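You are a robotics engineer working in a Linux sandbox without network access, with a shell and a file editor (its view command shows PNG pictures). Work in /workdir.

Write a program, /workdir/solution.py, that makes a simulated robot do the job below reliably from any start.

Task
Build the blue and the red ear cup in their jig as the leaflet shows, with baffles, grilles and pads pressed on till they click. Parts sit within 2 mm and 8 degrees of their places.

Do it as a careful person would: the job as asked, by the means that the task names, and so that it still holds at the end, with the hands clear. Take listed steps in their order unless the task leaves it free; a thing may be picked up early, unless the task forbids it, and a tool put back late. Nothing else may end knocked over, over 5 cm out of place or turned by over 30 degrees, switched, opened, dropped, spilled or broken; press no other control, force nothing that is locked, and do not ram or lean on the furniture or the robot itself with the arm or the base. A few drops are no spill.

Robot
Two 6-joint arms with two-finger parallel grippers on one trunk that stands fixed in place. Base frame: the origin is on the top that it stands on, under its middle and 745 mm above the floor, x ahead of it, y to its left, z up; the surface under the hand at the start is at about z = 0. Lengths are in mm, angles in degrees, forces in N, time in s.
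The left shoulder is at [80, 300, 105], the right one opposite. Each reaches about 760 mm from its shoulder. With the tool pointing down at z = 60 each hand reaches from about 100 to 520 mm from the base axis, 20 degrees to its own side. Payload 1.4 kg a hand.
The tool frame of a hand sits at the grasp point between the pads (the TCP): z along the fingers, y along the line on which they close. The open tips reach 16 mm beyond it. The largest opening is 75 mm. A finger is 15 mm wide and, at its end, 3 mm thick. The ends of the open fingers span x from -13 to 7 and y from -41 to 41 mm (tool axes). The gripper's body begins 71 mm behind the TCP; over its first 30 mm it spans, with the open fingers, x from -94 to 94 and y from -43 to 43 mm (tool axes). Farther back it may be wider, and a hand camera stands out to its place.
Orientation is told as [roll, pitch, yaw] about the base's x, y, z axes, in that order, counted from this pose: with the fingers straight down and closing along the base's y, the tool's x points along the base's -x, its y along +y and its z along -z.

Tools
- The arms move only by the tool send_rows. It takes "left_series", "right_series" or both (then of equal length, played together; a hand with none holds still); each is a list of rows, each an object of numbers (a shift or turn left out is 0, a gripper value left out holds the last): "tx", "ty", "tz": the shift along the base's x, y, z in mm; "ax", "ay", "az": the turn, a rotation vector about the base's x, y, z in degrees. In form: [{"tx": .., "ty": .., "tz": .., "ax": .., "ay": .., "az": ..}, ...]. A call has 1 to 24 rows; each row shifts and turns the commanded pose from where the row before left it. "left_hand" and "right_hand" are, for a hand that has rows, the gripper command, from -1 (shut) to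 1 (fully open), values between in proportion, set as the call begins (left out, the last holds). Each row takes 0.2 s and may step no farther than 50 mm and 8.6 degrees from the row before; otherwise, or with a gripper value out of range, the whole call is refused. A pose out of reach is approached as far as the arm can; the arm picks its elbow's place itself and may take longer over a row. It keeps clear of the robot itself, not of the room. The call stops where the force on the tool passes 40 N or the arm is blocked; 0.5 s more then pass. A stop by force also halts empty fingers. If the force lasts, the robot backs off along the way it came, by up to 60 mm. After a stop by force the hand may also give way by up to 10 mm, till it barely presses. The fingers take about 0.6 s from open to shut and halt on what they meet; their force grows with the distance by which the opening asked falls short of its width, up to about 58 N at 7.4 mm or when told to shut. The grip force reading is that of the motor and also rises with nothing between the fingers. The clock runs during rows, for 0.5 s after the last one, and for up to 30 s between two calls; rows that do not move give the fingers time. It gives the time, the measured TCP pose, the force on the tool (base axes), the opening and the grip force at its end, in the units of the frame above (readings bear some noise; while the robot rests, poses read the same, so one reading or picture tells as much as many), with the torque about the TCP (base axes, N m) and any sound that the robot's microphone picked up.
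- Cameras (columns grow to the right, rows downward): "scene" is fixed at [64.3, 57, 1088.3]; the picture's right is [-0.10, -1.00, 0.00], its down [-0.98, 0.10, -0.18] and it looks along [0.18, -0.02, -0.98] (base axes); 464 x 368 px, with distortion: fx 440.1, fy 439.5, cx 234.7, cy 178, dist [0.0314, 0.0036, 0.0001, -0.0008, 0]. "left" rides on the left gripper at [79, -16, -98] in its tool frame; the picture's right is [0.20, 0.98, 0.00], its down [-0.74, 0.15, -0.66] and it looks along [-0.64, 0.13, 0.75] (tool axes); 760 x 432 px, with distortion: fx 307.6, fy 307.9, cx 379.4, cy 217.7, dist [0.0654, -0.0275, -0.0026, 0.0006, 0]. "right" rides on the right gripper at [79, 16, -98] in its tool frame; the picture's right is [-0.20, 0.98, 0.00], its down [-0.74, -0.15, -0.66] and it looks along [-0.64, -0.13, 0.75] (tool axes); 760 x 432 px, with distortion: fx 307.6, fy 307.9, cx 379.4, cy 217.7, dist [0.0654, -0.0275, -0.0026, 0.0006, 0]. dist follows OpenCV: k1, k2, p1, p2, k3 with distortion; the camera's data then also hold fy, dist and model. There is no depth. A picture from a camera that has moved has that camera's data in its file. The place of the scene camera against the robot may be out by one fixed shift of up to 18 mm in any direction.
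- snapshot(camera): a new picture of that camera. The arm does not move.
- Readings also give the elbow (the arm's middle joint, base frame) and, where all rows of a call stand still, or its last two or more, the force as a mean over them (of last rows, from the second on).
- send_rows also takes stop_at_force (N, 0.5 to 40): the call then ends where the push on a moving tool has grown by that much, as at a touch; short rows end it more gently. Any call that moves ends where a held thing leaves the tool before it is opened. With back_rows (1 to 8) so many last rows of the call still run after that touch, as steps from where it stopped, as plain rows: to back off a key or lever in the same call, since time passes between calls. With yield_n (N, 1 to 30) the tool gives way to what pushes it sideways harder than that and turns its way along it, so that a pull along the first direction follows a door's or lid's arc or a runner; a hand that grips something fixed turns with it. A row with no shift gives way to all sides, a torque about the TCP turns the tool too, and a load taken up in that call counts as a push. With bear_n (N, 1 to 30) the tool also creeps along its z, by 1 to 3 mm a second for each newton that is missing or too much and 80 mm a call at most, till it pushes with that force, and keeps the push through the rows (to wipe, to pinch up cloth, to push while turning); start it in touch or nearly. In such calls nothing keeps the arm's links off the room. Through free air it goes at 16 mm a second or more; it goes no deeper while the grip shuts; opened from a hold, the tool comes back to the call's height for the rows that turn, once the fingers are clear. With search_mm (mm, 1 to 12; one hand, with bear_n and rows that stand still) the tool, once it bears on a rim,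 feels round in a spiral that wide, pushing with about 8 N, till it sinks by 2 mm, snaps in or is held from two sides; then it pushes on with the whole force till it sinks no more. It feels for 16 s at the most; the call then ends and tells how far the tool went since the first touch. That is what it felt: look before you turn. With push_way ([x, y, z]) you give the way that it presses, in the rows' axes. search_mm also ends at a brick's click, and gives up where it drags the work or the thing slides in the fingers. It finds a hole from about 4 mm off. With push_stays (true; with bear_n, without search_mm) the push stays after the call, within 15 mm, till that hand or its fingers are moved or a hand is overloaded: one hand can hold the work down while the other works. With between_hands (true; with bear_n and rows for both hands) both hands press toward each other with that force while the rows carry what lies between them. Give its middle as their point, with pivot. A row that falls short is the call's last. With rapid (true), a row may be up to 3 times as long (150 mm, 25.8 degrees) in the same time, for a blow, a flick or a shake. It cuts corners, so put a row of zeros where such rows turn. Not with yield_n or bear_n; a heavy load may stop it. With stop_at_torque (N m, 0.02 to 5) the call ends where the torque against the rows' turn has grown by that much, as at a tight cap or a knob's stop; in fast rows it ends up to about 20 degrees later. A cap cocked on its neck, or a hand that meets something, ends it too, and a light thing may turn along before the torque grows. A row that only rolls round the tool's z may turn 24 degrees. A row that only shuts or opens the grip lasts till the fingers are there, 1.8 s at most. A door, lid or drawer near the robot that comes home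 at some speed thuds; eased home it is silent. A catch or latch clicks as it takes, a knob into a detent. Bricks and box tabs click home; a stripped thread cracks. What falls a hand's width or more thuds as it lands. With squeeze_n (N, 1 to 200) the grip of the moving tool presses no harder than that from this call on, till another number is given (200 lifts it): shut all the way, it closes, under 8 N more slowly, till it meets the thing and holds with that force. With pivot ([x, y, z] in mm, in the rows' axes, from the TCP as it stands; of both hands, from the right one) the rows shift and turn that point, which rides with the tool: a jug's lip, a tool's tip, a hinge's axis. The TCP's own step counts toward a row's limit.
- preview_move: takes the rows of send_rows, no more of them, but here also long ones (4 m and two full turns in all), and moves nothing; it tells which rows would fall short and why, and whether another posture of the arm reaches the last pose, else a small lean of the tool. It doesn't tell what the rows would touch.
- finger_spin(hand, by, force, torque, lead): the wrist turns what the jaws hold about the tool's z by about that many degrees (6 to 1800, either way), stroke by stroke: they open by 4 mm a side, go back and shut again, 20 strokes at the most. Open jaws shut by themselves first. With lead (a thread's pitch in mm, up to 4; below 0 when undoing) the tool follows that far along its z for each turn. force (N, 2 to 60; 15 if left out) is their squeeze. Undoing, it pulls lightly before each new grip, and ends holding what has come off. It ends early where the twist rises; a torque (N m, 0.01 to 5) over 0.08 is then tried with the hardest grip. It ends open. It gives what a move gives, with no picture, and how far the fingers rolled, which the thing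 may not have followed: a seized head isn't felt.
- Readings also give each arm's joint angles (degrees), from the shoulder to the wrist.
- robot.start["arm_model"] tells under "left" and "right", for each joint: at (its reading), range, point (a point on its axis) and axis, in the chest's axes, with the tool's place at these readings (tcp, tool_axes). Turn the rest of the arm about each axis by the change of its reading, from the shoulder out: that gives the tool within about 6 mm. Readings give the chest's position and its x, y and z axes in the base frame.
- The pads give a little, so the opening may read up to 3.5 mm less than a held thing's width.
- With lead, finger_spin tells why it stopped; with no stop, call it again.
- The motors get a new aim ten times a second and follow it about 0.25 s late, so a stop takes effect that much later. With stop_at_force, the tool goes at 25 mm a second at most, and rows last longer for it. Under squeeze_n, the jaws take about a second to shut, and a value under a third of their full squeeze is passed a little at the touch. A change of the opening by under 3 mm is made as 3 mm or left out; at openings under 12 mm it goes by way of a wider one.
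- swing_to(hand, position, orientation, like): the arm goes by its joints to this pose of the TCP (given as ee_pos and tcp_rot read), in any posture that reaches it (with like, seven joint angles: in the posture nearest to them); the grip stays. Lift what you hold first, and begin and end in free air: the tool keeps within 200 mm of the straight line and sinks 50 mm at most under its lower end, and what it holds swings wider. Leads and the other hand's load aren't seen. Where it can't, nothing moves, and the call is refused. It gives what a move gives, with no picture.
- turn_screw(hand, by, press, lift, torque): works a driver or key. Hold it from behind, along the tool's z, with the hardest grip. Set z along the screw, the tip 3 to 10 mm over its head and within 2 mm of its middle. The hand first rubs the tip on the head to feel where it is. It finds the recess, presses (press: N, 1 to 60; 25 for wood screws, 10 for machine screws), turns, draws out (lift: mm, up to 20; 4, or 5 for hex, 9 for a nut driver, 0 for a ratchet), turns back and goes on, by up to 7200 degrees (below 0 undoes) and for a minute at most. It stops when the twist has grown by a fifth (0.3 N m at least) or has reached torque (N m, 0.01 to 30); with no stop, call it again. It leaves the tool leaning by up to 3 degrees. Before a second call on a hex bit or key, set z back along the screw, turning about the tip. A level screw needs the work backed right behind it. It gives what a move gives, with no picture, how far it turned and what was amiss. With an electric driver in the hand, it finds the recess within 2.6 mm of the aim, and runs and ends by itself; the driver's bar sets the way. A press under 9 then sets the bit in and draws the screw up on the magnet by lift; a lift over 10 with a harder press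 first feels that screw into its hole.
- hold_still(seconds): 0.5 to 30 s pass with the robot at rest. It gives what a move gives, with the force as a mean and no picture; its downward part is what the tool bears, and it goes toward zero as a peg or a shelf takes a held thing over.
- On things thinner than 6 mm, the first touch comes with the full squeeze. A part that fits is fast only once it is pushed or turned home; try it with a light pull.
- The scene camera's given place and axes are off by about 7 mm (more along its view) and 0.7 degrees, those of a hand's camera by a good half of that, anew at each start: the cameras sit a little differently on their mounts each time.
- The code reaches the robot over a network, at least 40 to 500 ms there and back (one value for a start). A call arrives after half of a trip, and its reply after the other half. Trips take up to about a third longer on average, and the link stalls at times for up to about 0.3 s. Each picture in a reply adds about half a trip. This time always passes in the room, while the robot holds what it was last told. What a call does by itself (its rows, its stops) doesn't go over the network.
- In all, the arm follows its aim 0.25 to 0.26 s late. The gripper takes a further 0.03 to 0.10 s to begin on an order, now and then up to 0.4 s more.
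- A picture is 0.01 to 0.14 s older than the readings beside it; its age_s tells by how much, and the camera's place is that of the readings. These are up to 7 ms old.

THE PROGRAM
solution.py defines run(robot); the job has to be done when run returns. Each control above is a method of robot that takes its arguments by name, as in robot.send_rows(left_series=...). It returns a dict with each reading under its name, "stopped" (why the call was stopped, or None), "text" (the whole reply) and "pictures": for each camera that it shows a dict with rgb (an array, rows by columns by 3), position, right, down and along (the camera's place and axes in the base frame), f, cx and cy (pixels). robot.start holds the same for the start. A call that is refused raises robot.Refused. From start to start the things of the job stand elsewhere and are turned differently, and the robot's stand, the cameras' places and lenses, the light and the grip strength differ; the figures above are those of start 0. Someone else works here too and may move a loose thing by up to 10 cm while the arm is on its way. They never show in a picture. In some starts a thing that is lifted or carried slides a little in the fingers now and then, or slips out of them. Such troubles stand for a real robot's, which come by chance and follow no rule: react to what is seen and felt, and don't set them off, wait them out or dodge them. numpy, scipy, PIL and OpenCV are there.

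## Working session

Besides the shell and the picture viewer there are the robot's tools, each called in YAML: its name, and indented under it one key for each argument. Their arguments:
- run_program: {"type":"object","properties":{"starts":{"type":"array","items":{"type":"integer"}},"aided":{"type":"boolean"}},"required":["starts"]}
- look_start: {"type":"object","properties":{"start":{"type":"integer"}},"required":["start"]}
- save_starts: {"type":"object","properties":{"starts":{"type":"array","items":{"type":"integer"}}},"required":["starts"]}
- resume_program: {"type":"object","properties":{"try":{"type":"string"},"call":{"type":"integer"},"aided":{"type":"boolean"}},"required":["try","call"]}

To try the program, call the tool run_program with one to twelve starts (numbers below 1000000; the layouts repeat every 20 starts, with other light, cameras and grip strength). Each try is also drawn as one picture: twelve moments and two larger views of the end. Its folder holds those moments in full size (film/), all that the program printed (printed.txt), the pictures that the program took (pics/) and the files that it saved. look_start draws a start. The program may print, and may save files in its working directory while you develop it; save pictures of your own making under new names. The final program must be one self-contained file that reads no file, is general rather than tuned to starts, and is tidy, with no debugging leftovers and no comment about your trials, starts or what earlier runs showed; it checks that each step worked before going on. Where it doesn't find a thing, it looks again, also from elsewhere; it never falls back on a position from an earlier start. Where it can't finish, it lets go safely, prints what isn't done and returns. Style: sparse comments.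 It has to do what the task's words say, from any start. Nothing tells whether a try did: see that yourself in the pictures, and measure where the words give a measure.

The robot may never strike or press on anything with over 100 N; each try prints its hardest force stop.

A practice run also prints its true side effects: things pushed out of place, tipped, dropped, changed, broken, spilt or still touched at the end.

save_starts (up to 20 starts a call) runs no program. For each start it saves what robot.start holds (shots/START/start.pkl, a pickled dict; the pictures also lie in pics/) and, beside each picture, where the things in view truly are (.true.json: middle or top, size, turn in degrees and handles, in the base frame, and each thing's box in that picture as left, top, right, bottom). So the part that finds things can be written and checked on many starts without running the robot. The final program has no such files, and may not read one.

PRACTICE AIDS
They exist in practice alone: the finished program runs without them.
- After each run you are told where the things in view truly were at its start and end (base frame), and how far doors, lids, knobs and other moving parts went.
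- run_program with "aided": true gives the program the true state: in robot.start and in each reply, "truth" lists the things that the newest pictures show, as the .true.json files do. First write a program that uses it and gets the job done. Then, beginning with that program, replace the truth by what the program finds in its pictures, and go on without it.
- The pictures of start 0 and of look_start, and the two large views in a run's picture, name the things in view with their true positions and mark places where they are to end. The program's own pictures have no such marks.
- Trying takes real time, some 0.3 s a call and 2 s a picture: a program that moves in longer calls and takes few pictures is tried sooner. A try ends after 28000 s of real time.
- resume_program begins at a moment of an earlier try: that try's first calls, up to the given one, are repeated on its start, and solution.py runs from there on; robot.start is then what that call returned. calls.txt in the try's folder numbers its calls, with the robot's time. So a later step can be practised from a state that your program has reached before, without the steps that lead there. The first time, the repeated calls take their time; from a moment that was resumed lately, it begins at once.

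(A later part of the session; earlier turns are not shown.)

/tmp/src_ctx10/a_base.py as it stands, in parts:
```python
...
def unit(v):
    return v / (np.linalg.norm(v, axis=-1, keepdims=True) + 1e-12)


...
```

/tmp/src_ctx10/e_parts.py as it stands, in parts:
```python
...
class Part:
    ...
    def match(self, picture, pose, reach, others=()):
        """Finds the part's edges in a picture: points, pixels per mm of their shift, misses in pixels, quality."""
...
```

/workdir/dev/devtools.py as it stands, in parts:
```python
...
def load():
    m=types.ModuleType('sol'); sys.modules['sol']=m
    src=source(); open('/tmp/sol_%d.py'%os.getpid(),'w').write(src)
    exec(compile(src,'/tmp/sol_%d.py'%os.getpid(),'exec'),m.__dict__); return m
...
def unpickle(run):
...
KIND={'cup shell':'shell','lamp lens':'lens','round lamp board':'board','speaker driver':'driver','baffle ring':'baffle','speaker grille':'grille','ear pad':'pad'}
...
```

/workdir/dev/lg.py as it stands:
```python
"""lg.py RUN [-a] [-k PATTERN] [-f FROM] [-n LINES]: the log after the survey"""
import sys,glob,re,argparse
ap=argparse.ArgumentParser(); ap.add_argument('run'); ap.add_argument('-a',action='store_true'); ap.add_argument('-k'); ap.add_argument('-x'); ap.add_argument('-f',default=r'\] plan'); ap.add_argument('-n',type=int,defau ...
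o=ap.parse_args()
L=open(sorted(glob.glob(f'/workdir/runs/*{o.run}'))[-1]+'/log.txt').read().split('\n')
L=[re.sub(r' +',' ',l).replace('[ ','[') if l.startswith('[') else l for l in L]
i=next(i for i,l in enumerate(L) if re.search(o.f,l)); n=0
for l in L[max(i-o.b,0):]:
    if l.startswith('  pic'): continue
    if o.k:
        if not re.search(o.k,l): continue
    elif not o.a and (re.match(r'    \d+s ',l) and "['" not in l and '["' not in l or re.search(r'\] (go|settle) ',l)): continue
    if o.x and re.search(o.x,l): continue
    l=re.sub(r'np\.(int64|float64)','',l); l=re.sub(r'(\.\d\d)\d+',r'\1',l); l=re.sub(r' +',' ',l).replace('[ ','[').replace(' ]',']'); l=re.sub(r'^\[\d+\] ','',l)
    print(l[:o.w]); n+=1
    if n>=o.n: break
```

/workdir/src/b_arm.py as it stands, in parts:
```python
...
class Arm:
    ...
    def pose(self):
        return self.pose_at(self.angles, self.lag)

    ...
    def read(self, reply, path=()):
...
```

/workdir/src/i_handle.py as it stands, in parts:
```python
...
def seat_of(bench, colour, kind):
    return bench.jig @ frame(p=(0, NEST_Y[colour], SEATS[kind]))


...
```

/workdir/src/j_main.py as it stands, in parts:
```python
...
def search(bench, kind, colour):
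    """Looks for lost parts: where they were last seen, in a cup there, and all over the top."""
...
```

```bash
cd /workdir; python dev/lg.py 039_start73 -a -f "sight baffle pic 143" -x "held|anchor|dipped|step|regained|settle" -n 200 -w 150 | awk '/sight/ && $2 $4==last {next} /sight/{last=$2 $4} /n2 tip/{next} {print}' | head -90; python - <<'EOF'
import sys; sys.path.insert(0,'/workdir/dev')
import devtools as D
m=D.load(); d=D.unpickle('039_start73')
for i in range(133,len(d['truths'])):
    print(i,[(D.KIND[t['name']],t['centre'],t['tilt'],t['yaw']) for t in d['truths'][i] if t['name'] in D.KIND and abs(t['centre'][1]+88)<10 and abs(t['centre'][0]-297)<10 and D.KIND[t['name']]!='baffle'])
EOF
```

```text
 sight baffle pic 143 agr 0.32 at [296.8 -86.8 32.7] tilt 0.1 moved [-0. -0.1 -0.2] TRUE [294.0, -89.0, 35.0] t3 y-35.0
rests baffle [-2.24 -2.11 0.66] 2.7 0.87 -3.65 0
 937s r n11 tip [295.6 -86.5 60.1] F [5.4 3.7 2.1] gap 61.6 
go right [297. -87. 77.] 20.07 9
 sight shell pic 144 agr 0.76 at [296.1 -87.1 20.4] tilt 0.0 moved [-0.7 -0.4 -0.3] TRUE [297.0, -88.0, 20.0] t0 y96.0
 sight baffle pic 144 agr 0.34 at [296.6 -87.1 32.3] tilt 0.1 moved [-0.2 -0.4 -0.6] TRUE [294.0, -89.0, 35.0] t3 y-35.0
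rests baffle [-2.45 -1.62 1.75] 3.0 -2.07 -0.68 0
 942s r n14 tip [288.5 -90.6 60.4] F [0.5 1.5 0.7] gap 61.6 
 944s r n5 tip [296.7 -87.1 60.8] F [3.8 4.1 0.8] gap 61.6 
go right [297. -87. 77.] 20.56 17
 sight shell pic 145 agr 0.76 at [296. -87.5 20.6] tilt 0.0 moved [-0.9 -0.8 -0.1] TRUE [297.0, -88.0, 20.0] t0 y96.0
 sight baffle pic 145 agr 0.28 at [296.8 -86.8 33.] tilt 0.0 moved [-0. -0.1 0.1] TRUE [294.0, -89.0, 35.0] t3 y-35.0
rests baffle [-1.91 -1.51 1.54] 3.6 1.82 0.51 0
 948s r n14 tip [296.6 -85.4 62.] F [-3.8 -5.9 -2.5] gap 61.6 
go right [297. -87. 77.] 21.08 12
 sight shell pic 146 agr 0.00 at [296.8 -86.7 20.7] tilt 0.0 moved [0. 0. 0.] TRUE [297.0, -88.0, 20.0] t0 y96.0
 951s r n5 tip [296.6 -86.5 43.7] F [-4.9 -5.4 -2.7] gap 67.6 {'right_hand': 0.81} 
 952s r n3 tip [297.3 -86.6 32.3] F [0.4 0.1 2.9] gap 67.6 
 955s r n7 tip [297.5 -86.3 27.2] F [2.7 2.7 1.9] gap 54.9 {'squeeze_n': 8, 'right_hand': -1.0} 
 957s r n4 tip [297.4 -86.5 27.2] F [0.4 -0.3 -0.1] gap 67.9 {'right_hand': 0.81} 
 959s r n7 tip [296.7 -87.6 61.9] F [-0.4 -0.8 -3.9] gap 67.9 
squared 62
 963s r n13 tip [298. -86.2 60.1] F [4.9 5.3 1.9] gap 67.9 
go right [297. -87. 77.] 20.56 11
 sight shell pic 147 agr 0.78 at [296.1 -87. 20.5] tilt 0.0 moved [-0.7 -0.3 -0.2] TRUE [296.0, -87.0, 20.0] t0 y95.0
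 965s r n4 tip [296.8 -87.1 43.7] F [0.3 0.9 2.5] gap 67.9 {'right_hand': 0.81} 
 967s r n3 tip [296.7 -87.1 32.2] F [1. -0.6 3.1] gap 67.9 
 971s r n7 tip [296.4 -86.4 26.5] F [-0.1 0.3 -0.5] gap 55.1 {'squeeze_n': 8, 'right_hand': -1.0} 
 972s r n4 tip [296.7 -86.2 26.5] F [2.7 1.3 0.1] gap 68.1 {'right_hand': 0.81} 
 975s r n7 tip [298.7 -86.2 63.4] F [1.2 1.3 -1.6] gap 68.1 
squared -18
 979s r n14 tip [286.2 -104.6 63.7] F [4.8 3.2 1.2] gap 68.1 
 981s r n8 tip [296.8 -85. 60.9] F [5. 3.8 0.6] gap 68.1 
go right [297. -87. 77.] 19.26 20
 sight shell pic 148 agr 0.48 at [297. -87.4 20.6] tilt 0.0 moved [0.1 -0.7 -0.1] TRUE [297.0, -87.0, 20.0] t0 y100.0
 983s r n3 tip [296.3 -86.9 59.7] F [-4.1 -4.5 -2.4] gap 52.0 {'right_hand': -0.04} 
 984s r n3 tip [297.3 -86. 46.] F [-0.4 1.6 1.6] gap 37.2 
 988s r n5 tip [296.8 -87.7 38.7] F [-2.4 -3.1 2.5] gap 37.2 
 989s r n5 tip [297.4 -87.9 38.6] F [-4.3 -4.4 3.5] gap 37.2 
 991s r n6 tip [297.5 -87.5 38.6] F [0.7 1.4 4.8] gap 37.2 
press 2 [0.7 -0.8 0.1 -1.1 0.6 0.2] [0.7 1.4 4.8]
 993s r n6 tip [297.5 -87.1 38.7] F [0.1 -0.6 9.6] gap 37.2 
press 4 [0.6 -0.4 0.3 -1. 0.5 0.1] [0.1 -0.6 9.6]
 995s r n5 tip [297.4 -87.6 38.4] F [-1.8 -2.2 0.] gap 37.2 
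 997s r n6 tip [297.3 -87.1 63.2] F [-1.4 1. -3.2] gap 37.2 
 sight shell pic 149 agr 0.47 at [296.9 -87.4 20.6] tilt 0.0 moved [0.1 -0.7 -0.1] TRUE [297.0, -87.0, 20.0] t0 y101.0
 sight baffle pic 149 agr 0.72 at [297.3 -86.1 33.9] tilt 0.2 moved [0.4 0.7 1.] TRUE [298.0, -87.0, 34.0] t0 y-28.0
rests baffle [0.44 0.66 1.04] 0.2 0.62 1.87 0
 1002s r n14 tip [289.2 -97.4 60.8] F [-5.5 -3.3 -1.9] gap 37.2 
 1004s r n5 tip [298.3 -87.6 60.4] F [-6. -3.5 -2.5] gap 37.2 
go right [297. -87. 77.] 21.04 17
 sight shell pic 150 agr 0.79 at [297.1 -86.5 20.7] tilt 0.0 moved [0.3 0.2 0.] TRUE [297.0, -87.0, 20.0] t0 y101.0
 sight baffle pic 150 agr 0.76 at [297.1 -86.8 33.4] tilt 0.2 moved [0.3 -0.1 0.5] TRUE [298.0, -87.0, 34.0] t0 y-28.0
rests baffle [0.74 -0.08 0.46] 2.8 0.15 1.13 0
 1006s r n3 tip [298.5 -88.1 59.8] F [-5.8 -3.9 -2.6] gap 37.2 {'right_hand': -0.04} 
 1007s r n4 tip [299. -87.6 46.1] F [1.3 -0.4 3.] gap 37.2 
 1011s r n5 tip [295.7 -86.9 38.7] F [-3.9 -3.5 1.9] gap 37.2 
 1013s r n5 tip [295.6 -86.7 38.6] F [-4.9 -3.9 3.7] gap 37.2 
 1015s r n6 tip [296. -86.2 38.9] F [-1.5 -0.5 8.9] gap 37.2 
press 5 [-0.8 0.5 1.6 -0.7 0.6 0.7] [-1.5 -0.5 8.9]
 1017s r n6 tip [295.7 -85.5 38.9] F [0. -0.1 16.4] gap 37.2 
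press 10 [-1.1 1.2 1.5 -0.8 0.6 0.8] [0. -0.1 16.4]
 1019s r n6 tip [295.8 -85.6 38.] F [-0.4 -0.8 23.] gap 37.2 ['heard: snap']
press 15 [-1. 1.1 0.7 -0.6 0.4 0.7] [-0.4 -0.8 23.]
 1021s r n5 tip [295.3 -85.9 37.5] F [-1.6 -2. 0.9] gap 37.2 
 1023s r n6 tip [295.2 -85.7 61.5] F [-1.8 -0.3 -4.9] gap 37.2 
 sight shell pic 151 agr 0.47 at [296.2 -86.7 20.6] tilt 0.0 moved [-0.6 -0. -0.1] TRUE [297.0, -87.0, 20.0] t0 y101.0
 sight baffle pic 151 agr 0.74 at [297.5 -86.4 32.8] tilt 0.1 moved [0.7 0.3 -0.1] TRUE [297.0, -87.0, 33.0] t0 y-28.0
rests baffle [0.72 0.34 -0.12] 0.1 -0.47 1.05 0
EXC Traceback (most recent call last):
 File "solution.py", line 6, in run
 try: m.run(robot)
 ~~~~~^^^^^^^
 File "/tmp/sol_11004.py", line 2280, in run
 ~~~~~~~^^^^^^^^^^^^^^^^^^^^^^^^^^^^^^^^^^^^^^^^^^^^^^
 ^^^^^^^^^^^^^^^^^^^^^^^^^^^^^^^^^^^^^^^^^^^^^^^^^^^^^^^^^^^^^^^^^^^^^^^^^^^
 File "/tmp/sol_11004.py", line 2261, in persist
 ~~~~^^
 File "/tmp/sol_11004.py", line 2280, in <lambda>
 ~~~~~~~^^^^^^^^^^^^^^^^^^
 File "<string>", line 11, in advance
SystemError: stop


133 [('lens', [297.0, -88.0, 14.0], 0, -2.0), ('shell', [297.0, -88.0, 20.0], 0, 96.0), ('board', [297.0, -88.0, 21.0], 0, 90.0)]
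134 [('lens', [297.0, -88.0, 14.0], 0, -2.0), ('shell', [297.0, -88.0, 20.0], 0, 96.0), ('board', [297.0, -88.0, 21.0], 0, 90.0)]
135 [('lens', [297.0, -88.0, 14.0], 0, -2.0), ('shell', [297.0, -88.0, 20.0], 0, 96.0), ('board', [297.0, -88.0, 21.0], 0, 90.0)]
136 [('lens', [297.0, -88.0, 14.0], 0, -2.0), ('shell', [297.0, -88.0, 20.0], 0, 96.0), ('board', [297.0, -88.0, 21.0], 0, 90.0)]
137 [('lens', [297.0, -88.0, 14.0], 0, -2.0), ('shell', [297.0, -88.0, 20.0], 0, 96.0), ('board', [297.0, -88.0, 21.0], 0, 90.0)]
138 [('lens', [297.0, -88.0, 14.0], 0, -2.0), ('shell', [297.0, -88.0, 20.0], 0, 96.0), ('board', [297.0, -88.0, 21.0], 0, 90.0)]
139 [('lens', [297.0, -88.0, 14.0], 0, -2.0), ('shell', [297.0, -88.0, 20.0], 0, 96.0), ('board', [297.0, -88.0, 21.0], 0, 90.0)]
140 [('lens', [297.0, -88.0, 14.0], 0, -2.0), ('shell', [297.0, -88.0, 20.0], 0, 96.0), ('board', [297.0, -88.0, 21.0], 0, 90.0)]
141 [('lens', [297.0, -88.0, 14.0], 0, -2.0), ('shell', [297.0, -88.0, 20.0], 0, 96.0), ('board', [297.0, -88.0, 21.0], 0, 90.0)]
142 [('lens', [297.0, -88.0, 14.0], 0, -2.0), ('shell', [297.0, -88.0, 20.0], 0, 96.0), ('board', [297.0, -88.0, 21.0], 0, 90.0)]
143 [('lens', [297.0, -88.0, 14.0], 0, -2.0), ('shell', [297.0, -88.0, 20.0], 0, 96.0), ('board', [297.0, -88.0, 21.0], 0, 90.0)]
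144 [('lens', [297.0, -88.0, 14.0], 0, -2.0), ('shell', [297.0, -88.0, 20.0], 0, 96.0), ('board', [297.0, -88.0, 21.0], 0, 90.0)]
145 [('lens', [297.0, -88.0, 14.0], 0, -2.0), ('shell', [297.0, -88.0, 20.0], 0, 96.0), ('board', [297.0, -88.0, 21.0], 0, 90.0)]
146 [('lens', [297.0, -88.0, 14.0], 0, -2.0), ('shell', [297.0, -88.0, 20.0], 0, 96.0), ('board', [297.0, -88.0, 21.0], 0, 90.0)]
147 [('lens', [296.0, -87.0, 14.0], 0, -3.0), ('shell', [296.0, -87.0, 20.0], 0, 95.0), ('board', [296.0, -87.0, 21.0], 0, 90.0)]
148 [('lens', [299.0, -87.0, 16.0], 38, -18.0), ('shell', [297.0, -87.0, 20.0], 0, 100.0), ('board', [294.0, -88.0, 22.0], 38, 96.0)]
149 [('lens', [299.0, -87.0, 16.0], 38, -17.0), ('shell', [297.0, -87.0, 20.0], 0, 101.0), ('board', [294.0, -88.0, 22.0], 38, 96.0)]
150 [('lens', [299.0, -87.0, 16.0], 38, -17.0), ('shell', [297.0, -87.0, 20.0], 0, 101.0), ('board', [294.0, -88.0, 22.0], 38, 96.0)]
151 [('lens', [299.0, -86.0, 16.0], 38, -18.0), ('shell', [297.0, -87.0, 20.0], 0, 101.0), ('board', [294.0, -88.0, 22.0], 38, 96.0)]
```

```bash
cd /workdir; cat > dev/fin.py <<'EOF'
"""true final state of the parts in each cup, and the first picture at which a seated lens or board was upset"""
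import sys,glob,os,pickle; sys.path.insert(0,'/workdir/dev')
import devtools as D, numpy as np
m=D.load()
Z=dict(shell=20,lens=13.5,board=21,baffle=33,driver=36,grille=41,pad=46)
for pat in sys.argv[1:]:
  for run in sorted(glob.glob(f'/workdir/runs/{pat}*')):
    if not os.path.exists(run+'/data.pkl'): continue
    d=pickle.load(open(run+'/data.pkl','rb')); b=d['bench']
    if not d['truths'] or not d['truths'][-1]: continue
    out=[]
    for c in ('blue','red'):
        seat=m.seat_of(b,c,'shell')[:3,3]; last={}; ok={}; upset={}
        for i,T in enumerate(d['truths']):
            here={D.KIND[t['name']]:t for t in T if t['name'] in D.KIND and np.hypot(*(t['centre']-seat)[:2])<12 and abs(t['centre'][2]-Z[D.KIND[t['name']]])<6}
            for k,t in here.items():
                if 'shell' not in here: continue
                off=np.array(t['centre'])-np.r_[here['shell']['centre'][:2],Z[k]]
                good=np.hypot(*off[:2])<1.6 and abs(off[2])<1.1 and t['tilt']<4 and (k!='board' or abs(abs(t['yaw'])-90)<6)
                last[k]=(good,off,t['tilt'],t['yaw'],i)
                if ok.get(k) and not good and k in('lens','board') and 'baffle' in here: upset.setdefault(k,i)
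                ok[k]=ok.get(k) or good
        out.append(c+': '+' '.join((k[:2] if k!='board' else f"bo{v[3]:.0f}")+('' if v[0] else f'!{v[1]}t{v[2]}y{v[3]}') for k,v in sorted(last.items(),key=lambda kv:list(Z).index(kv[0])))+(f' upset {upset}' if upset else ''))
    print(os.path.basename(run),' | '.join(out))
EOF
python dev/fin.py 02[4-9] 03
```

```text
025_start41 blue: sh le bo-105![ 0. -1.  0.]t0y-105.0 ba dr gr pa | red: sh le bo-88 ba dr gr pa
025_start42 blue: sh le bo-91 ba dr gr pa | red: sh le bo-102![ 0. -1.  0.]t0y-102.0 ba dr gr pa upset {'board': 162}
026_start45 blue: sh le bo-90 ba dr gr pa | red: sh le bo91 ba dr gr pa
026_start46 blue: sh le bo90 ba dr gr pa | red: sh le bo94 ba dr gr pa upset {'board': 228}
026_start47 blue: sh le bo95 ba dr gr pa | red: sh le bo99![0. 0. 0.]t0y99.0 ba dr gr pa upset {'board': 241}
026_start48 blue: sh | red: sh
027_start49 blue: sh le bo-92 ba dr gr pa | red: sh le bo90 ba dr gr pa
027_start50 blue: sh le bo90 ba dr | red: sh le![-1.   3.   2.5]t36y-97.0 bo-87![ 1. -2.  0.]t36y-87.0 ba dr![1. 0. 1.]t4y-28.0 upset {'lens': 138, 'board': 138}
027_start51 blue: sh le bo89 ba dr gr pa | red: sh le bo88 ba dr gr pa
027_start52 blue: sh le bo-94 ba dr | red: sh le bo89 ba
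028_start53 blue: sh le bo93 ba dr gr pa | red: sh le bo86 ba dr gr pa
028_start54 blue: sh le bo90 ba dr gr pa | red: sh le bo88 ba dr gr pa
028_start55 blue: sh le bo-90 ba dr gr pa | red: sh le bo88 ba dr gr pa
028_start56 blue: sh le bo-90 ba dr gr | red: sh le bo94 ba dr
029_start57 blue: sh le | red: sh
029_start58 blue: sh le | red: sh
029_start59 blue: sh le bo-86 ba dr | red: sh le bo90 ba
029_start60 blue: sh le bo-90 ba dr gr pa | red: sh le bo-93 ba dr gr pa
030_start64 blue: sh le bo89 ba dr gr pa | red: sh le bo-81![1. 2. 1.]t36y-81.0 ba dr gr pa upset {'board': 121}
030_start68 blue: sh le bo-88 ba dr gr pa | red: sh le![ 0.  -2.   2.5]t35y40.0 bo78![-1.  3.  0.]t35y78.0 ba dr gr pa upset {'lens': 122, 'board': 122}
030_start70 blue: sh le bo87 ba dr gr pa | red: sh le bo-90 ba dr gr pa
030_start72 blue: sh le bo-90 ba dr gr pa | red: sh le bo87 ba dr gr pa
030_start76 blue: sh le bo-85 ba dr gr pa | red: sh le bo91 ba dr gr pa
030_start77 blue: sh le bo-86 ba dr gr pa | red: sh le bo-88 ba dr gr pa
030_start78 blue: sh le bo90 | red: sh le
030_start79 blue: sh le bo79![0. 0. 0.]t0y79.0 ba dr gr pa upset {'board': 113} | red: sh le bo86 ba dr gr pa
036_start61 blue: sh le bo-94 ba dr gr pa | red: sh le bo-91 ba dr gr pa
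036_start62 blue: sh le bo-87 ba dr gr pa | red: sh le bo-90 ba dr gr pa
036_start63 blue: sh le bo-89 ba | red: sh le bo-89 ba![-1. -2.  2.]t3y-48.0
036_start65 blue: sh le bo-89 ba dr gr pa | red: sh le bo104![-1.  0.  0.]t0y104.0 ba dr gr pa upset {'board': 173}
036_start66 blue: sh le bo75![-2.  1.  1.]t28y75.0 ba dr gr pa upset {'board': 122} | red: sh le bo89 ba dr gr pa
036_start77 blue: sh le bo-93 ba dr gr pa | red: sh le bo-88 ba dr gr pa
036_start78 blue: sh le bo90 ba dr gr pa | red: sh le![ 0.  -2.   2.5]t36y-24.0 bo-87![-1.  3.  1.]t36y-87.0 ba dr gr pa upset {'lens': 135, 'board': 135}
036_start79 blue: sh le bo91 ba dr gr pa | red: sh le bo90 ba dr gr pa
038_start63 blue: sh le![ 2.  -1.   2.5]t36y-58.0 bo-103![-1.  1.  1.]t33y-103.0 ba dr gr pa upset {'lens': 118, 'board': 118} | red: sh le bo-92 ba dr gr pa
038_start67 blue: sh le![3.  0.  2.5]t35y15.0 bo93![-2.  0.  1.]t35y93.0 ba![0. 0. 3.]t5y-141.0 upset {'lens': 108, 'board': 108} | red: sh le bo90
038_start69 blue: sh le bo-123![0. 0. 0.]t0y-123.0 ba upset {'board': 126, 'lens': 127} | red: sh le![1.  2.  3.5]t38y-110.0 bo-103![-1. -3.  1.]t38y-103.0 ba![0. 0. 3.]t1y-47.0 upset {'lens': 146, 'board': 146}
038_start71 blue: sh le![-1.  -2.   2.5]t38y135.0 bo-101![1. 3. 1.]t38y-101.0 ba![0. 0. 2.]t1y-161.0 upset {'lens': 118, 'board': 118} | red: sh le bo89
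038_start73 blue: sh le bo-83![-1. -1.  1.]t1y-83.0 ba![0. 0. 3.]t2y-139.0 upset {'lens': 132, 'board': 132} | red: sh le bo89
038_start74 blue: sh le![ 2.  -1.   2.5]t36y-8.0 bo95![-2.  1.  1.]t36y95.0 ba![0. 0. 2.]t1y-149.0 upset {'lens': 119, 'board': 119} | red: sh le bo90
038_start75 blue: sh le![3.  0.  2.5]t34y161.0 bo-94![-2.  0.  1.]t34y-94.0 ba dr gr pa upset {'board': 140, 'lens': 140} | red: sh le bo95 ba dr gr pa upset {'board': 157, 'lens': 159}
038_start97 blue: sh le bo-100![0. 1. 0.]t0y-100.0 ba upset {'lens': 117, 'board': 117} | red: sh le bo-109![ 0. -2.  2.]t38y-109.0 ba![0. 0. 3.]t1y-34.0 upset {'board': 149}
039_start67 blue: sh le bo90 ba | red: sh le bo88 ba
039_start73 blue: sh le bo92 ba | red: sh le![2.  1.  2.5]t38y-18.0 bo96![-3. -1.  1.]t38y96.0 ba upset {'lens': 148, 'board': 148}
```

```bash
cd /workdir; cat > dev/ev.py <<'EOF'
"""the true state of a cup's shell, lens, board and baffle at each picture about an index, with the calls between"""
import sys,pickle,re; sys.path.insert(0,'/workdir/dev')
import devtools as D, numpy as np
m=D.load()
for a in sys.argv[1:]:
    run,c,i,*w=a.split(':'); i=int(i); back,fwd=(map(int,w) if w else (2,1))
    d=pickle.load(open(f'/workdir/runs/{run}/data.pkl','rb')); seat=m.seat_of(d['bench'],c,'shell')[:3,3]
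    L=open(f'/workdir/runs/{run}/log.txt').read().split('\n'); print('==',a); on=False
    for l in L:
        g=re.match(r'  pic (\d+)',l)
        if g:
            k=int(g[1]); on=i-back<=k<i+fwd
            if i-back<=k<=i+fwd: print('PIC',k,' '.join(f"{D.KIND[t['name']][:2]}{[int(x) for x in t['centre']]}t{t['tilt']}y{t['yaw']:.0f}".replace(' ','') for t in d['truths'][k] if t['name'] in D.KIND and np.hypot(*(t['centre']-seat)[:2])<14))
        elif on and ' tip ' in l and (' n2 ' not in l or '{' in l): print('   ',re.sub(r'\s+',' ',l)[:130])
EOF
python dev/ev.py 036_start78:red:135 036_start66:blue:122 036_start65:red:173 030_start64:red:121 030_start68:red:122 027_start50:red:138
```

```text
== 036_start78:red:135
PIC 133 sh[246,13,20]t0y-91 le[245,14,14]t0y-38 bo[245,14,21]t0y-91 ba[245,13,42]t2y-31
PIC 134 sh[246,13,20]t0y-91 le[245,14,14]t0y-38 bo[245,14,21]t0y-91 ba[246,13,42]t1y-29
     804s r n5 tip [246.4 13. 31.3] F [-1.4 -2.3 1.5] gap 55.0 
     806s r n5 tip [246.5 13.1 30.7] F [-2.9 -5.7 3.4] gap 55.0 
     808s r n5 tip [246.7 13.2 30.7] F [-1.1 -3.4 3.9] gap 55.0 
PIC 135 sh[246,12,20]t0y-89 le[246,5,18]t34y-28 bo[246,10,24]t34y-90 ba[246,12,35]t2y-29
     810s r n4 tip [246.5 13.2 30.5] F [-1. -0.4 -1. ] gap 62.0 {'right_hand': 0.6533333333333333} 
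     812s r n6 tip [244.6 10.7 47.4] F [ 1.3 0.6 -3.1] gap 62.0 
PIC 136 sh[246,12,20]t0y-89 le[246,10,16]t41y-24 bo[246,16,22]t38y-87 ba[247,12,34]t0y-29
== 036_start66:blue:122
PIC 120 sh[298,-32,20]t0y44 bo[298,-31,21]t0y92 ba[297,-31,41]t1y-150
PIC 121 sh[297,-32,20]t0y44 bo[296,-31,22]t29y86 ba[297,-32,39]t0y-150
     673s l n5 tip [296.6 -31.5 32.7] F [-4. 6.4 1.6] gap 54.9 
     674s l n5 tip [296.9 -31.1 32.4] F [-5.5 7.6 2.5] gap 54.9 
PIC 122 sh[297,-32,20]t1y44 bo[296,-30,22]t33y86 ba[297,-31,35]t1y-150
     677s l n4 tip [297. -31.9 32.9] F [ 0.8 -0.9 -0.2] gap 61.9 {'left_hand': 0.6533333333333333} 
     679s l n6 tip [296.7 -32.2 49.2] F [ 0.3 -2.3 -2.5] gap 61.9 
PIC 123 sh[297,-32,20]t0y44 bo[296,-31,22]t33y89 ba[297,-32,34]t0y-149
== 036_start65:red:173
PIC 171 dr[297,12,36]t0y164 sh[297,13,20]t0y124 le[297,12,14]t0y126 bo[297,12,21]t0y89 ba[297,13,33]t0y-38 gr[296,13,48]t1y-37
PIC 172 dr[297,12,36]t0y164 sh[297,13,20]t0y124 le[297,12,14]t0y126 bo[297,12,21]t0y89 ba[297,13,33]t0y-38 gr[296,13,48]t1y-37
     947s r n5 tip [298.3 13.5 38.1] F [-3.7 -6. -0.7] gap 44.0 
     948s r n5 tip [298.4 13.3 36.9] F [-4.9 -7. 1.7] gap 44.0 
     950s r n5 tip [298.4 13.4 36.9] F [-2.3 -4. 1.9] gap 44.0 
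PIC 173 dr[297,13,36]t0y157 sh[297,14,20]t0y128 le[297,14,14]t0y129 bo[297,13,21]t0y104 ba[297,14,33]t0y-35 gr[297,14,47]t6y-34
     951s r n4 tip [298.8 13.2 42.6] F [ 2.8 1.9 -1.4] gap 43.9 
     953s r n3 tip [296. 10.5 40.6] F [5.3 6.4 0.7] gap 43.9 
PIC 174 dr[297,13,36]t0y157 sh[297,14,20]t0y128 le[297,14,14]t0y129 bo[297,13,21]t0y104 ba[297,14,33]t0y-35 gr[294,11,52]t4y-33
== 030_start64:red:121
PIC 119 sh[297,13,20]t0y-128 bo[297,14,21]t0y-90 ba[295,13,41]t1y-37
PIC 120 sh[297,13,20]t0y-128 bo[297,14,21]t0y-90 ba[298,12,41]t1y-35
     609s r n5 tip [297. 12.7 32.1] F [-5.4 -6.1 -0.9] gap 55.0 
     611s r n5 tip [297.2 13.1 32.3] F [-1.2 0.2 5.3] gap 55.0 
PIC 121 sh[297,12,20]t1y-127 bo[297,14,22]t38y-80 ba[297,12,35]t1y-35
     614s r n4 tip [296.8 12.7 32. ] F [ 1.1 0.8 -0.4] gap 62.0 {'right_hand': 0.6533333333333333} 
     616s r n6 tip [297.2 12.8 50.2] F [-0.8 -0.3 -4.6] gap 62.0 
PIC 122 sh[297,12,20]t0y-128 bo[298,14,22]t38y-80 ba[297,13,34]t0y-36
== 030_start68:red:122
PIC 120 sh[297,-36,20]t0y-121 le[297,-36,14]t0y64 bo[297,-35,21]t0y92 ba[296,-37,43]t1y-42
PIC 121 sh[297,-36,20]t0y-121 le[297,-36,14]t0y64 bo[297,-35,21]t0y92 ba[297,-37,42]t1y-42
     564s r n5 tip [297.4 -36.9 32.5] F [-2.7 -2.8 1.9] gap 54.9 
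     566s r n5 tip [297.5 -36.8 30.4] F [-4.2 -3.8 3.1] gap 54.9 
     567s r n5 tip [297.5 -36.7 30.5] F [-3.8 -3.5 4.1] gap 54.9 
PIC 122 sh[296,-37,20]t0y-121 le[297,-38,16]t38y46 bo[294,-33,22]t38y79 ba[296,-37,34]t0y-42
     570s r n4 tip [297.5 -36.6 30.3] F [2.5 2.1 0.5] gap 61.9 {'right_hand': 0.6533333333333333} 
     572s r n6 tip [297.4 -36.4 50.1] F [-0.6 0.4 -4.2] gap 61.9 
PIC 123 sh[296,-37,20]t0y-121 le[297,-38,16]t39y46 bo[294,-33,22]t39y79 ba[296,-37,34]t0y-42
== 027_start50:red:138
PIC 136 sh[296,-88,20]t0y67 le[296,-88,14]t0y-100 bo[296,-89,21]t0y-91 ba[297,-90,42]t2y-33
PIC 137 sh[296,-88,20]t0y67 le[296,-88,14]t0y-100 bo[296,-89,21]t0y-91 ba[296,-87,39]t2y-31
     851s r n5 tip [296.9 -87.4 34. ] F [-3.3 -3.1 2.4] gap 54.5 ['stops so far: 1, the hardest at 40 N']
     853s r n5 tip [297. -87.6 33.6] F [-5. -4.6 3.8] gap 54.5 ['stops so far: 1, the hardest at 40 N']
PIC 138 sh[296,-87,20]t0y68 le[295,-81,17]t31y-94 bo[296,-85,24]t31y-92 ba[295,-87,34]t1y-32
     855s r n4 tip [296.9 -87.8 31.3] F [-0.1 -0.3 -1.5] gap 61.6 {'right_hand': 0.6533333333333333} ['stops so far: 1, the hardest at
     857s r n6 tip [297.8 -86.9 51.4] F [-0.2 1.2 -3.2] gap 61.6 ['stops so far: 1, the hardest at 40 N']
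PIC 139 sh[297,-88,20]t0y68 le[296,-86,16]t36y-98 bo[298,-90,22]t36y-96 ba[297,-88,34]t0y-34
```

```bash
cd /workdir; cat > dev/jolt.py <<'EOF'
"""which actions turn or upset a seated board"""
import sys,glob,os,pickle,re,collections; sys.path.insert(0,'/workdir/dev')
import devtools as D, numpy as np
m=D.load(); S=collections.defaultdict(list)
for pat in sys.argv[1:]:
  for run in sorted(glob.glob(f'/workdir/runs/{pat}*')):
    if not os.path.exists(run+'/data.pkl'): continue
    d=pickle.load(open(run+'/data.pkl','rb')); b=d['bench']
    if not d['truths'] or not d['truths'][-1]: continue
    acts={}; cur=set(); plan=None
    for l in open(run+'/log.txt'):
        g=re.match(r'  pic (\d+)',l)
        if g: acts[int(g[1])]=[plan,cur]; cur=set(); k=int(g[1]); continue
        g=re.search(r'\] plan (\w+) (blue|red)',l)
        if g: plan=(g[1],g[2])
        for w in ('dipped','press','squared','settle'):
            if '] '+w in l: cur.add(w)
        if '_hand' in l: cur.add('hand')
        if '] felt' in l: acts[k][1].add('felt')
    for c in ('blue','red'):
        seat=m.seat_of(b,c,'shell')[:3,3]; prev=None
        for i,T in enumerate(d['truths']):
            plan,a=acts.get(i,(None,0))
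            t=[t for t in T if t['name']=='round lamp board' and np.hypot(*(t['centre']-seat)[:2])<5 and abs(t['centre'][2]-21)<4]
            if not t: continue
            t=t[0]
            if prev and prev[0]==i-1 and prev[1]['tilt']<3 and plan and plan[1]==c:
                what='press' if 'press' in a else 'feel' if 'felt' in a else 'sink' if 'dipped' in a else 'open' if 'hand' in a else 'hover' if 'settle' in a else 'other'
                S[(list(m.SEATS).index(plan[0]),plan[0],what)].append(99 if t['tilt']>10 else abs((t['yaw']-prev[1]['yaw']+180)%360-180))
            prev=(i,t)
for k,v in sorted(S.items()):
    v=np.array(v); print(k[1:],len(v),'upset',(v==99).sum(),'rms %.1f'%np.sqrt(np.mean(v[v<99]**2)),'>=3:',sorted(int(x) for x in v[(v>=3)&(v<99)]))
EOF
python dev/jolt.py 02[5-9] 030 036; echo; python dev/jolt.py 038 039
```

```text
('board', 'open') 61 upset 0 rms 0.8 >=3: []
('board', 'other') 1 upset 0 rms 0.0 >=3: []
('board', 'press') 1 upset 0 rms 0.0 >=3: []
('baffle', 'hover') 151 upset 1 rms 0.0 >=3: []
('baffle', 'open') 204 upset 0 rms 0.3 >=3: []
('baffle', 'other') 124 upset 0 rms 0.0 >=3: []
('baffle', 'press') 56 upset 0 rms 0.2 >=3: []
('baffle', 'sink') 62 upset 3 rms 1.5 >=3: [3, 3, 3, 4, 4, 4, 5]
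('driver', 'feel') 74 upset 0 rms 0.4 >=3: []
('driver', 'hover') 293 upset 0 rms 0.3 >=3: [3]
('driver', 'open') 235 upset 0 rms 0.5 >=3: [3, 3]
('driver', 'other') 129 upset 0 rms 0.0 >=3: []
('driver', 'sink') 117 upset 0 rms 0.6 >=3: []
('grille', 'feel') 6 upset 0 rms 1.2 >=3: [3]
('grille', 'hover') 216 upset 0 rms 0.3 >=3: [3]
('grille', 'open') 147 upset 0 rms 0.3 >=3: []
('grille', 'other') 103 upset 0 rms 0.0 >=3: []
('grille', 'press') 42 upset 0 rms 0.3 >=3: []
('grille', 'sink') 87 upset 0 rms 1.9 >=3: [4, 7, 15]
('pad', 'hover') 134 upset 0 rms 0.2 >=3: []
('pad', 'open') 127 upset 0 rms 0.0 >=3: []
('pad', 'other') 98 upset 0 rms 0.0 >=3: []
('pad', 'press') 46 upset 0 rms 0.2 >=3: []
('pad', 'sink') 49 upset 0 rms 1.1 >=3: [3, 3, 3, 4]

('board', 'open') 19 upset 0 rms 0.5 >=3: []
('board', 'other') 1 upset 0 rms 0.0 >=3: []
('baffle', 'feel') 21 upset 0 rms 0.4 >=3: []
('baffle', 'hover') 76 upset 0 rms 3.8 >=3: [33]
('baffle', 'open') 47 upset 1 rms 0.2 >=3: []
('baffle', 'other') 45 upset 0 rms 0.0 >=3: []
('baffle', 'press') 6 upset 0 rms 0.0 >=3: []
('baffle', 'sink') 33 upset 7 rms 2.8 >=3: [3, 5, 13]
('driver', 'feel') 1 upset 0 rms 0.0 >=3: []
('driver', 'hover') 3 upset 0 rms 0.0 >=3: []
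('driver', 'open') 3 upset 0 rms 0.0 >=3: []
('driver', 'other') 2 upset 0 rms 0.0 >=3: []
('driver', 'sink') 1 upset 0 rms 0.0 >=3: []
('grille', 'feel') 1 upset 0 rms 0.0 >=3: []
('grille', 'hover') 3 upset 0 rms 0.0 >=3: []
('grille', 'open') 3 upset 0 rms 0.0 >=3: []
('grille', 'other') 2 upset 0 rms 0.0 >=3: []
('grille', 'press') 1 upset 0 rms 0.0 >=3: []
('grille', 'sink') 1 upset 0 rms 1.0 >=3: []
('pad', 'feel') 1 upset 0 rms 0.0 >=3: []
('pad', 'hover') 2 upset 0 rms 0.0 >=3: []
('pad', 'open') 3 upset 0 rms 0.0 >=3: []
('pad', 'other') 2 upset 0 rms 0.0 >=3: []
('pad', 'press') 1 upset 0 rms 0.0 >=3: []
('pad', 'sink') 1 upset 0 rms 0.0 >=3: []
```

```bash
cd /workdir; python dev/lg.py 036_start66 -a -f "sight baffle pic 120" -n 16 -w 150; cat > dev/bias.py <<'EOF'
"""believed less true place of the held part against its shell, at the last aim before each sink"""
import sys,glob,os,pickle,re,collections; sys.path.insert(0,'/workdir/dev')
import devtools as D, numpy as np
m=D.load(); S=collections.defaultdict(list)
ZT=dict(shell=20,lens=13.5,board=21,baffle=33,driver=36,grille=41,pad=46)
for pat in sys.argv[1:]:
  for run in sorted(glob.glob(f'/workdir/runs/{pat}*')):
    if not os.path.exists(run+'/data.pkl'): continue
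    d=pickle.load(open(run+'/data.pkl','rb')); b=d['bench']
    if not d['truths'] or not d['truths'][-1]: continue
    seen=[]
    for l in open(run+'/log.txt'):
        g=re.search(r'\] plan (\w+) (blue|red)',l)
        if g: kind,c=g[1],g[2]; first=True; seen=[]
        g=re.match(r'  sight (\w+) pic (\d+) agr \S+ at \[(.*?)\]',l)
        if g and g[1]==kind and (not seen or seen[-1][0]!=int(g[2])): seen.append((int(g[2]),np.array(g[3].split(),float)))
        if '] aim' in l and first and kind!='shell':
            first=False; i,est=seen[-1]; seat=m.seat_of(b,c,kind)[:3,3]+[0,0,m.SHAPES[kind].height/2]
            near=lambda k:min((t for t in d['truths'][i] if D.KIND.get(t['name'])==k),key=lambda t:np.linalg.norm(t['centre']-est),default=None)
            t,sh=near(kind),near('shell')
            if t is None or sh is None: continue
            e=(est-seat)-(np.array(t['centre'])-np.r_[sh['centre'][:2],ZT[kind]])
            ray=m.unit(est-d['pics'][i].pose[:3,3]); a=m.unit(ray*[1,1,0])
            if np.abs(e).max()<8: S[kind].append([e@a,e@np.cross(m.Z,a)*d['pics'][i].arm.sign,e[2],d['pics'][i].arm.sign])
for k,v in S.items():
    v=np.array(v)
    for s in (1,-1):
        w=v[v[:,3]==s,:3]; print(k,s,len(w),'along, side, z: mean',w.mean(0).round(2),'sd',w.std(0).round(2),'range along',w[:,0].min().round(1),w[:,0].max().round(1))
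EOF
python dev/bias.py 02[7-9] 030 036; echo; python dev/bias.py 038 039
```

```text
 sight baffle pic 120 agr 0.91 at [296.3 -30.4 40.2] tilt 0.5 moved [-0.1 -0.2 -0.1] TRUE [297.0, -31.0, 41.0] t1 y-150.0
 sight baffle pic 120 agr 0.92 at [296.3 -30.3 40.3] tilt 1.0 moved [-0.1 -0.2 -0.] TRUE [297.0, -31.0, 41.0] t1 y-150.0
held [-0.1 -0.2 0.1 -0.1 0. 0.] [1.04 0.92]
 666s l n2 tip [297.2 -32.8 37.3] F [2.8 -5.2 1.] gap 54.9 
 668s l n2 tip [296.8 -30.7 35.3] F [3.7 -5.1 1.3] gap 54.9 
 669s l n2 tip [297.5 -32.1 33.] F [4.3 -5.3 0.6] gap 54.9 
 670s l n2 tip [297.3 -32.3 36.8] F [2.8 -3.4 1.] gap 54.9 
 671s l n2 tip [297.3 -32.3 36.7] F [2.7 -4.3 1.6] gap 54.9 
settle left 5 [0.26 -0.25 0.51 0.4 0.87 0.04]
 sight shell pic 121 agr 0.71 at [297.3 -31.7 20.7] tilt 0.0 moved [0.2 0.2 0.] TRUE [297.0, -32.0, 20.0] t0 y44.0
 sight baffle pic 121 agr 0.93 at [297.3 -31.8 38.3] tilt 1.0 moved [0.1 0. 0.] TRUE [297.0, -32.0, 39.0] t0 y-150.0
 sight baffle pic 121 agr 0.93 at [297.4 -31.8 38.2] tilt 1.2 moved [0.2 -0. -0.1] TRUE [297.0, -32.0, 39.0] t0 y-150.0
held [-0. 0.1 -0. 0. -0.1 0.] [1.06 0.93]
aim [0. 0. -0.] [0.05 0.27 0.] 5.37 0.9
 673s l n5 tip [296.6 -31.5 32.7] F [-4. 6.4 1.6] gap 54.9 
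dipped 3.76 [-4. 6.4 1.6]

lens 1 13 along, side, z: mean [0.47 0.05 0.33] sd [0.48 0.44 0.31] range along -0.4 1.5
lens -1 7 along, side, z: mean [ 0.7  -0.15  0.17] sd [0.41 0.43 0.37] range along 0.0 1.4
board 1 11 along, side, z: mean [ 0.92 -0.01 -0.12] sd [0.53 0.38 0.2 ] range along -0.1 1.8
board -1 9 along, side, z: mean [ 0.89 -0.31 -0.  ] sd [0.54 0.42 0.31] range along -0.2 1.6
baffle 1 11 along, side, z: mean [-0.72 -0.31  0.85] sd [0.68 0.56 0.57] range along -1.7 0.1
baffle -1 7 along, side, z: mean [-0.72  0.05  0.41] sd [0.81 0.38 0.76] range along -1.6 0.9
driver 1 1 along, side, z: mean [ 0.45 -0.49 -0.05] sd [0. 0. 0.] range along 0.5 0.5
driver -1 3 along, side, z: mean [ 1.42 -0.24  0.05] sd [0.97 0.15 0.22] range along 0.2 2.6
grille 1 2 along, side, z: mean [-0.17  0.32  0.6 ] sd [0.12 0.41 0.25] range along -0.3 -0.0
grille -1 2 along, side, z: mean [0.46 0.04 0.7 ] sd [0.49 0.19 0.15] range along -0.0 0.9
pad 1 2 along, side, z: mean [0.44 0.15 0.6 ] sd [0.31 0.48 0.4 ] range along 0.1 0.7
pad -1 2 along, side, z: mean [0.28 0.95 0.95] sd [0.45 1.06 0.25] range along -0.2 0.7Traceback (most recent call last):
  File "/workdir/dev/bias.py", line 16, in <module>
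    if g and g[1]==kind and (not seen or seen[-1][0]!=int(g[2])): seen.append((int(g[2]),np.array(g[3].split(),float)))
                   ^^^^
NameError: name 'kind' is not defined
```

```bash
cd /workdir; ls; wc -l src/*.py; cat dev/hook.py; cat dev/stub.py
```

```text
dev
lib
pics
runs
shots
solution.py
src
start0
surv
   101 src/a_base.py
   342 src/b_arm.py
   163 src/c_pic.py
   131 src/d_jig.py
   238 src/e_parts.py
   253 src/f_find.py
   190 src/g_survey.py
   241 src/h_grasp.py
   409 src/i_handle.py
   216 src/j_main.py
  2284 total
# the first try of each baffle is aimed off on purpose; stops after the baffles
import numpy as np
line_up=m.Insertion.line_up; done=set()
def wrong(s,offset):
    if s.part.kind=='baffle' and s.colour not in done:
        done.add(s.colour); offset=offset+(2.6 if s.colour=='blue' else -2.4)*m.unit(s.ray*[1,1,0])
    line_up(s,offset)
m.Insertion.line_up=wrong
adv=m.advance
def advance(b,kind,colour):
    if kind=='driver': m.trace('step',b,kind,colour); raise SystemError('stop')
    adv(b,kind,colour)
m.advance=advance
import sys; sys.path.insert(0,'/workdir/dev')
import devtools, traceback, os
def run(robot):
    m=devtools.load(); rec=devtools.Rec(m,robot)
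    if os.path.exists('/workdir/dev/hook.py'): exec(open('/workdir/dev/hook.py').read(),dict(m=m,rec=rec,robot=robot,D=devtools))
    try: m.run(robot)
    except Exception: rec('EXC',traceback.format_exc()); print('EXC')
    rec.save(rec.bench)
```

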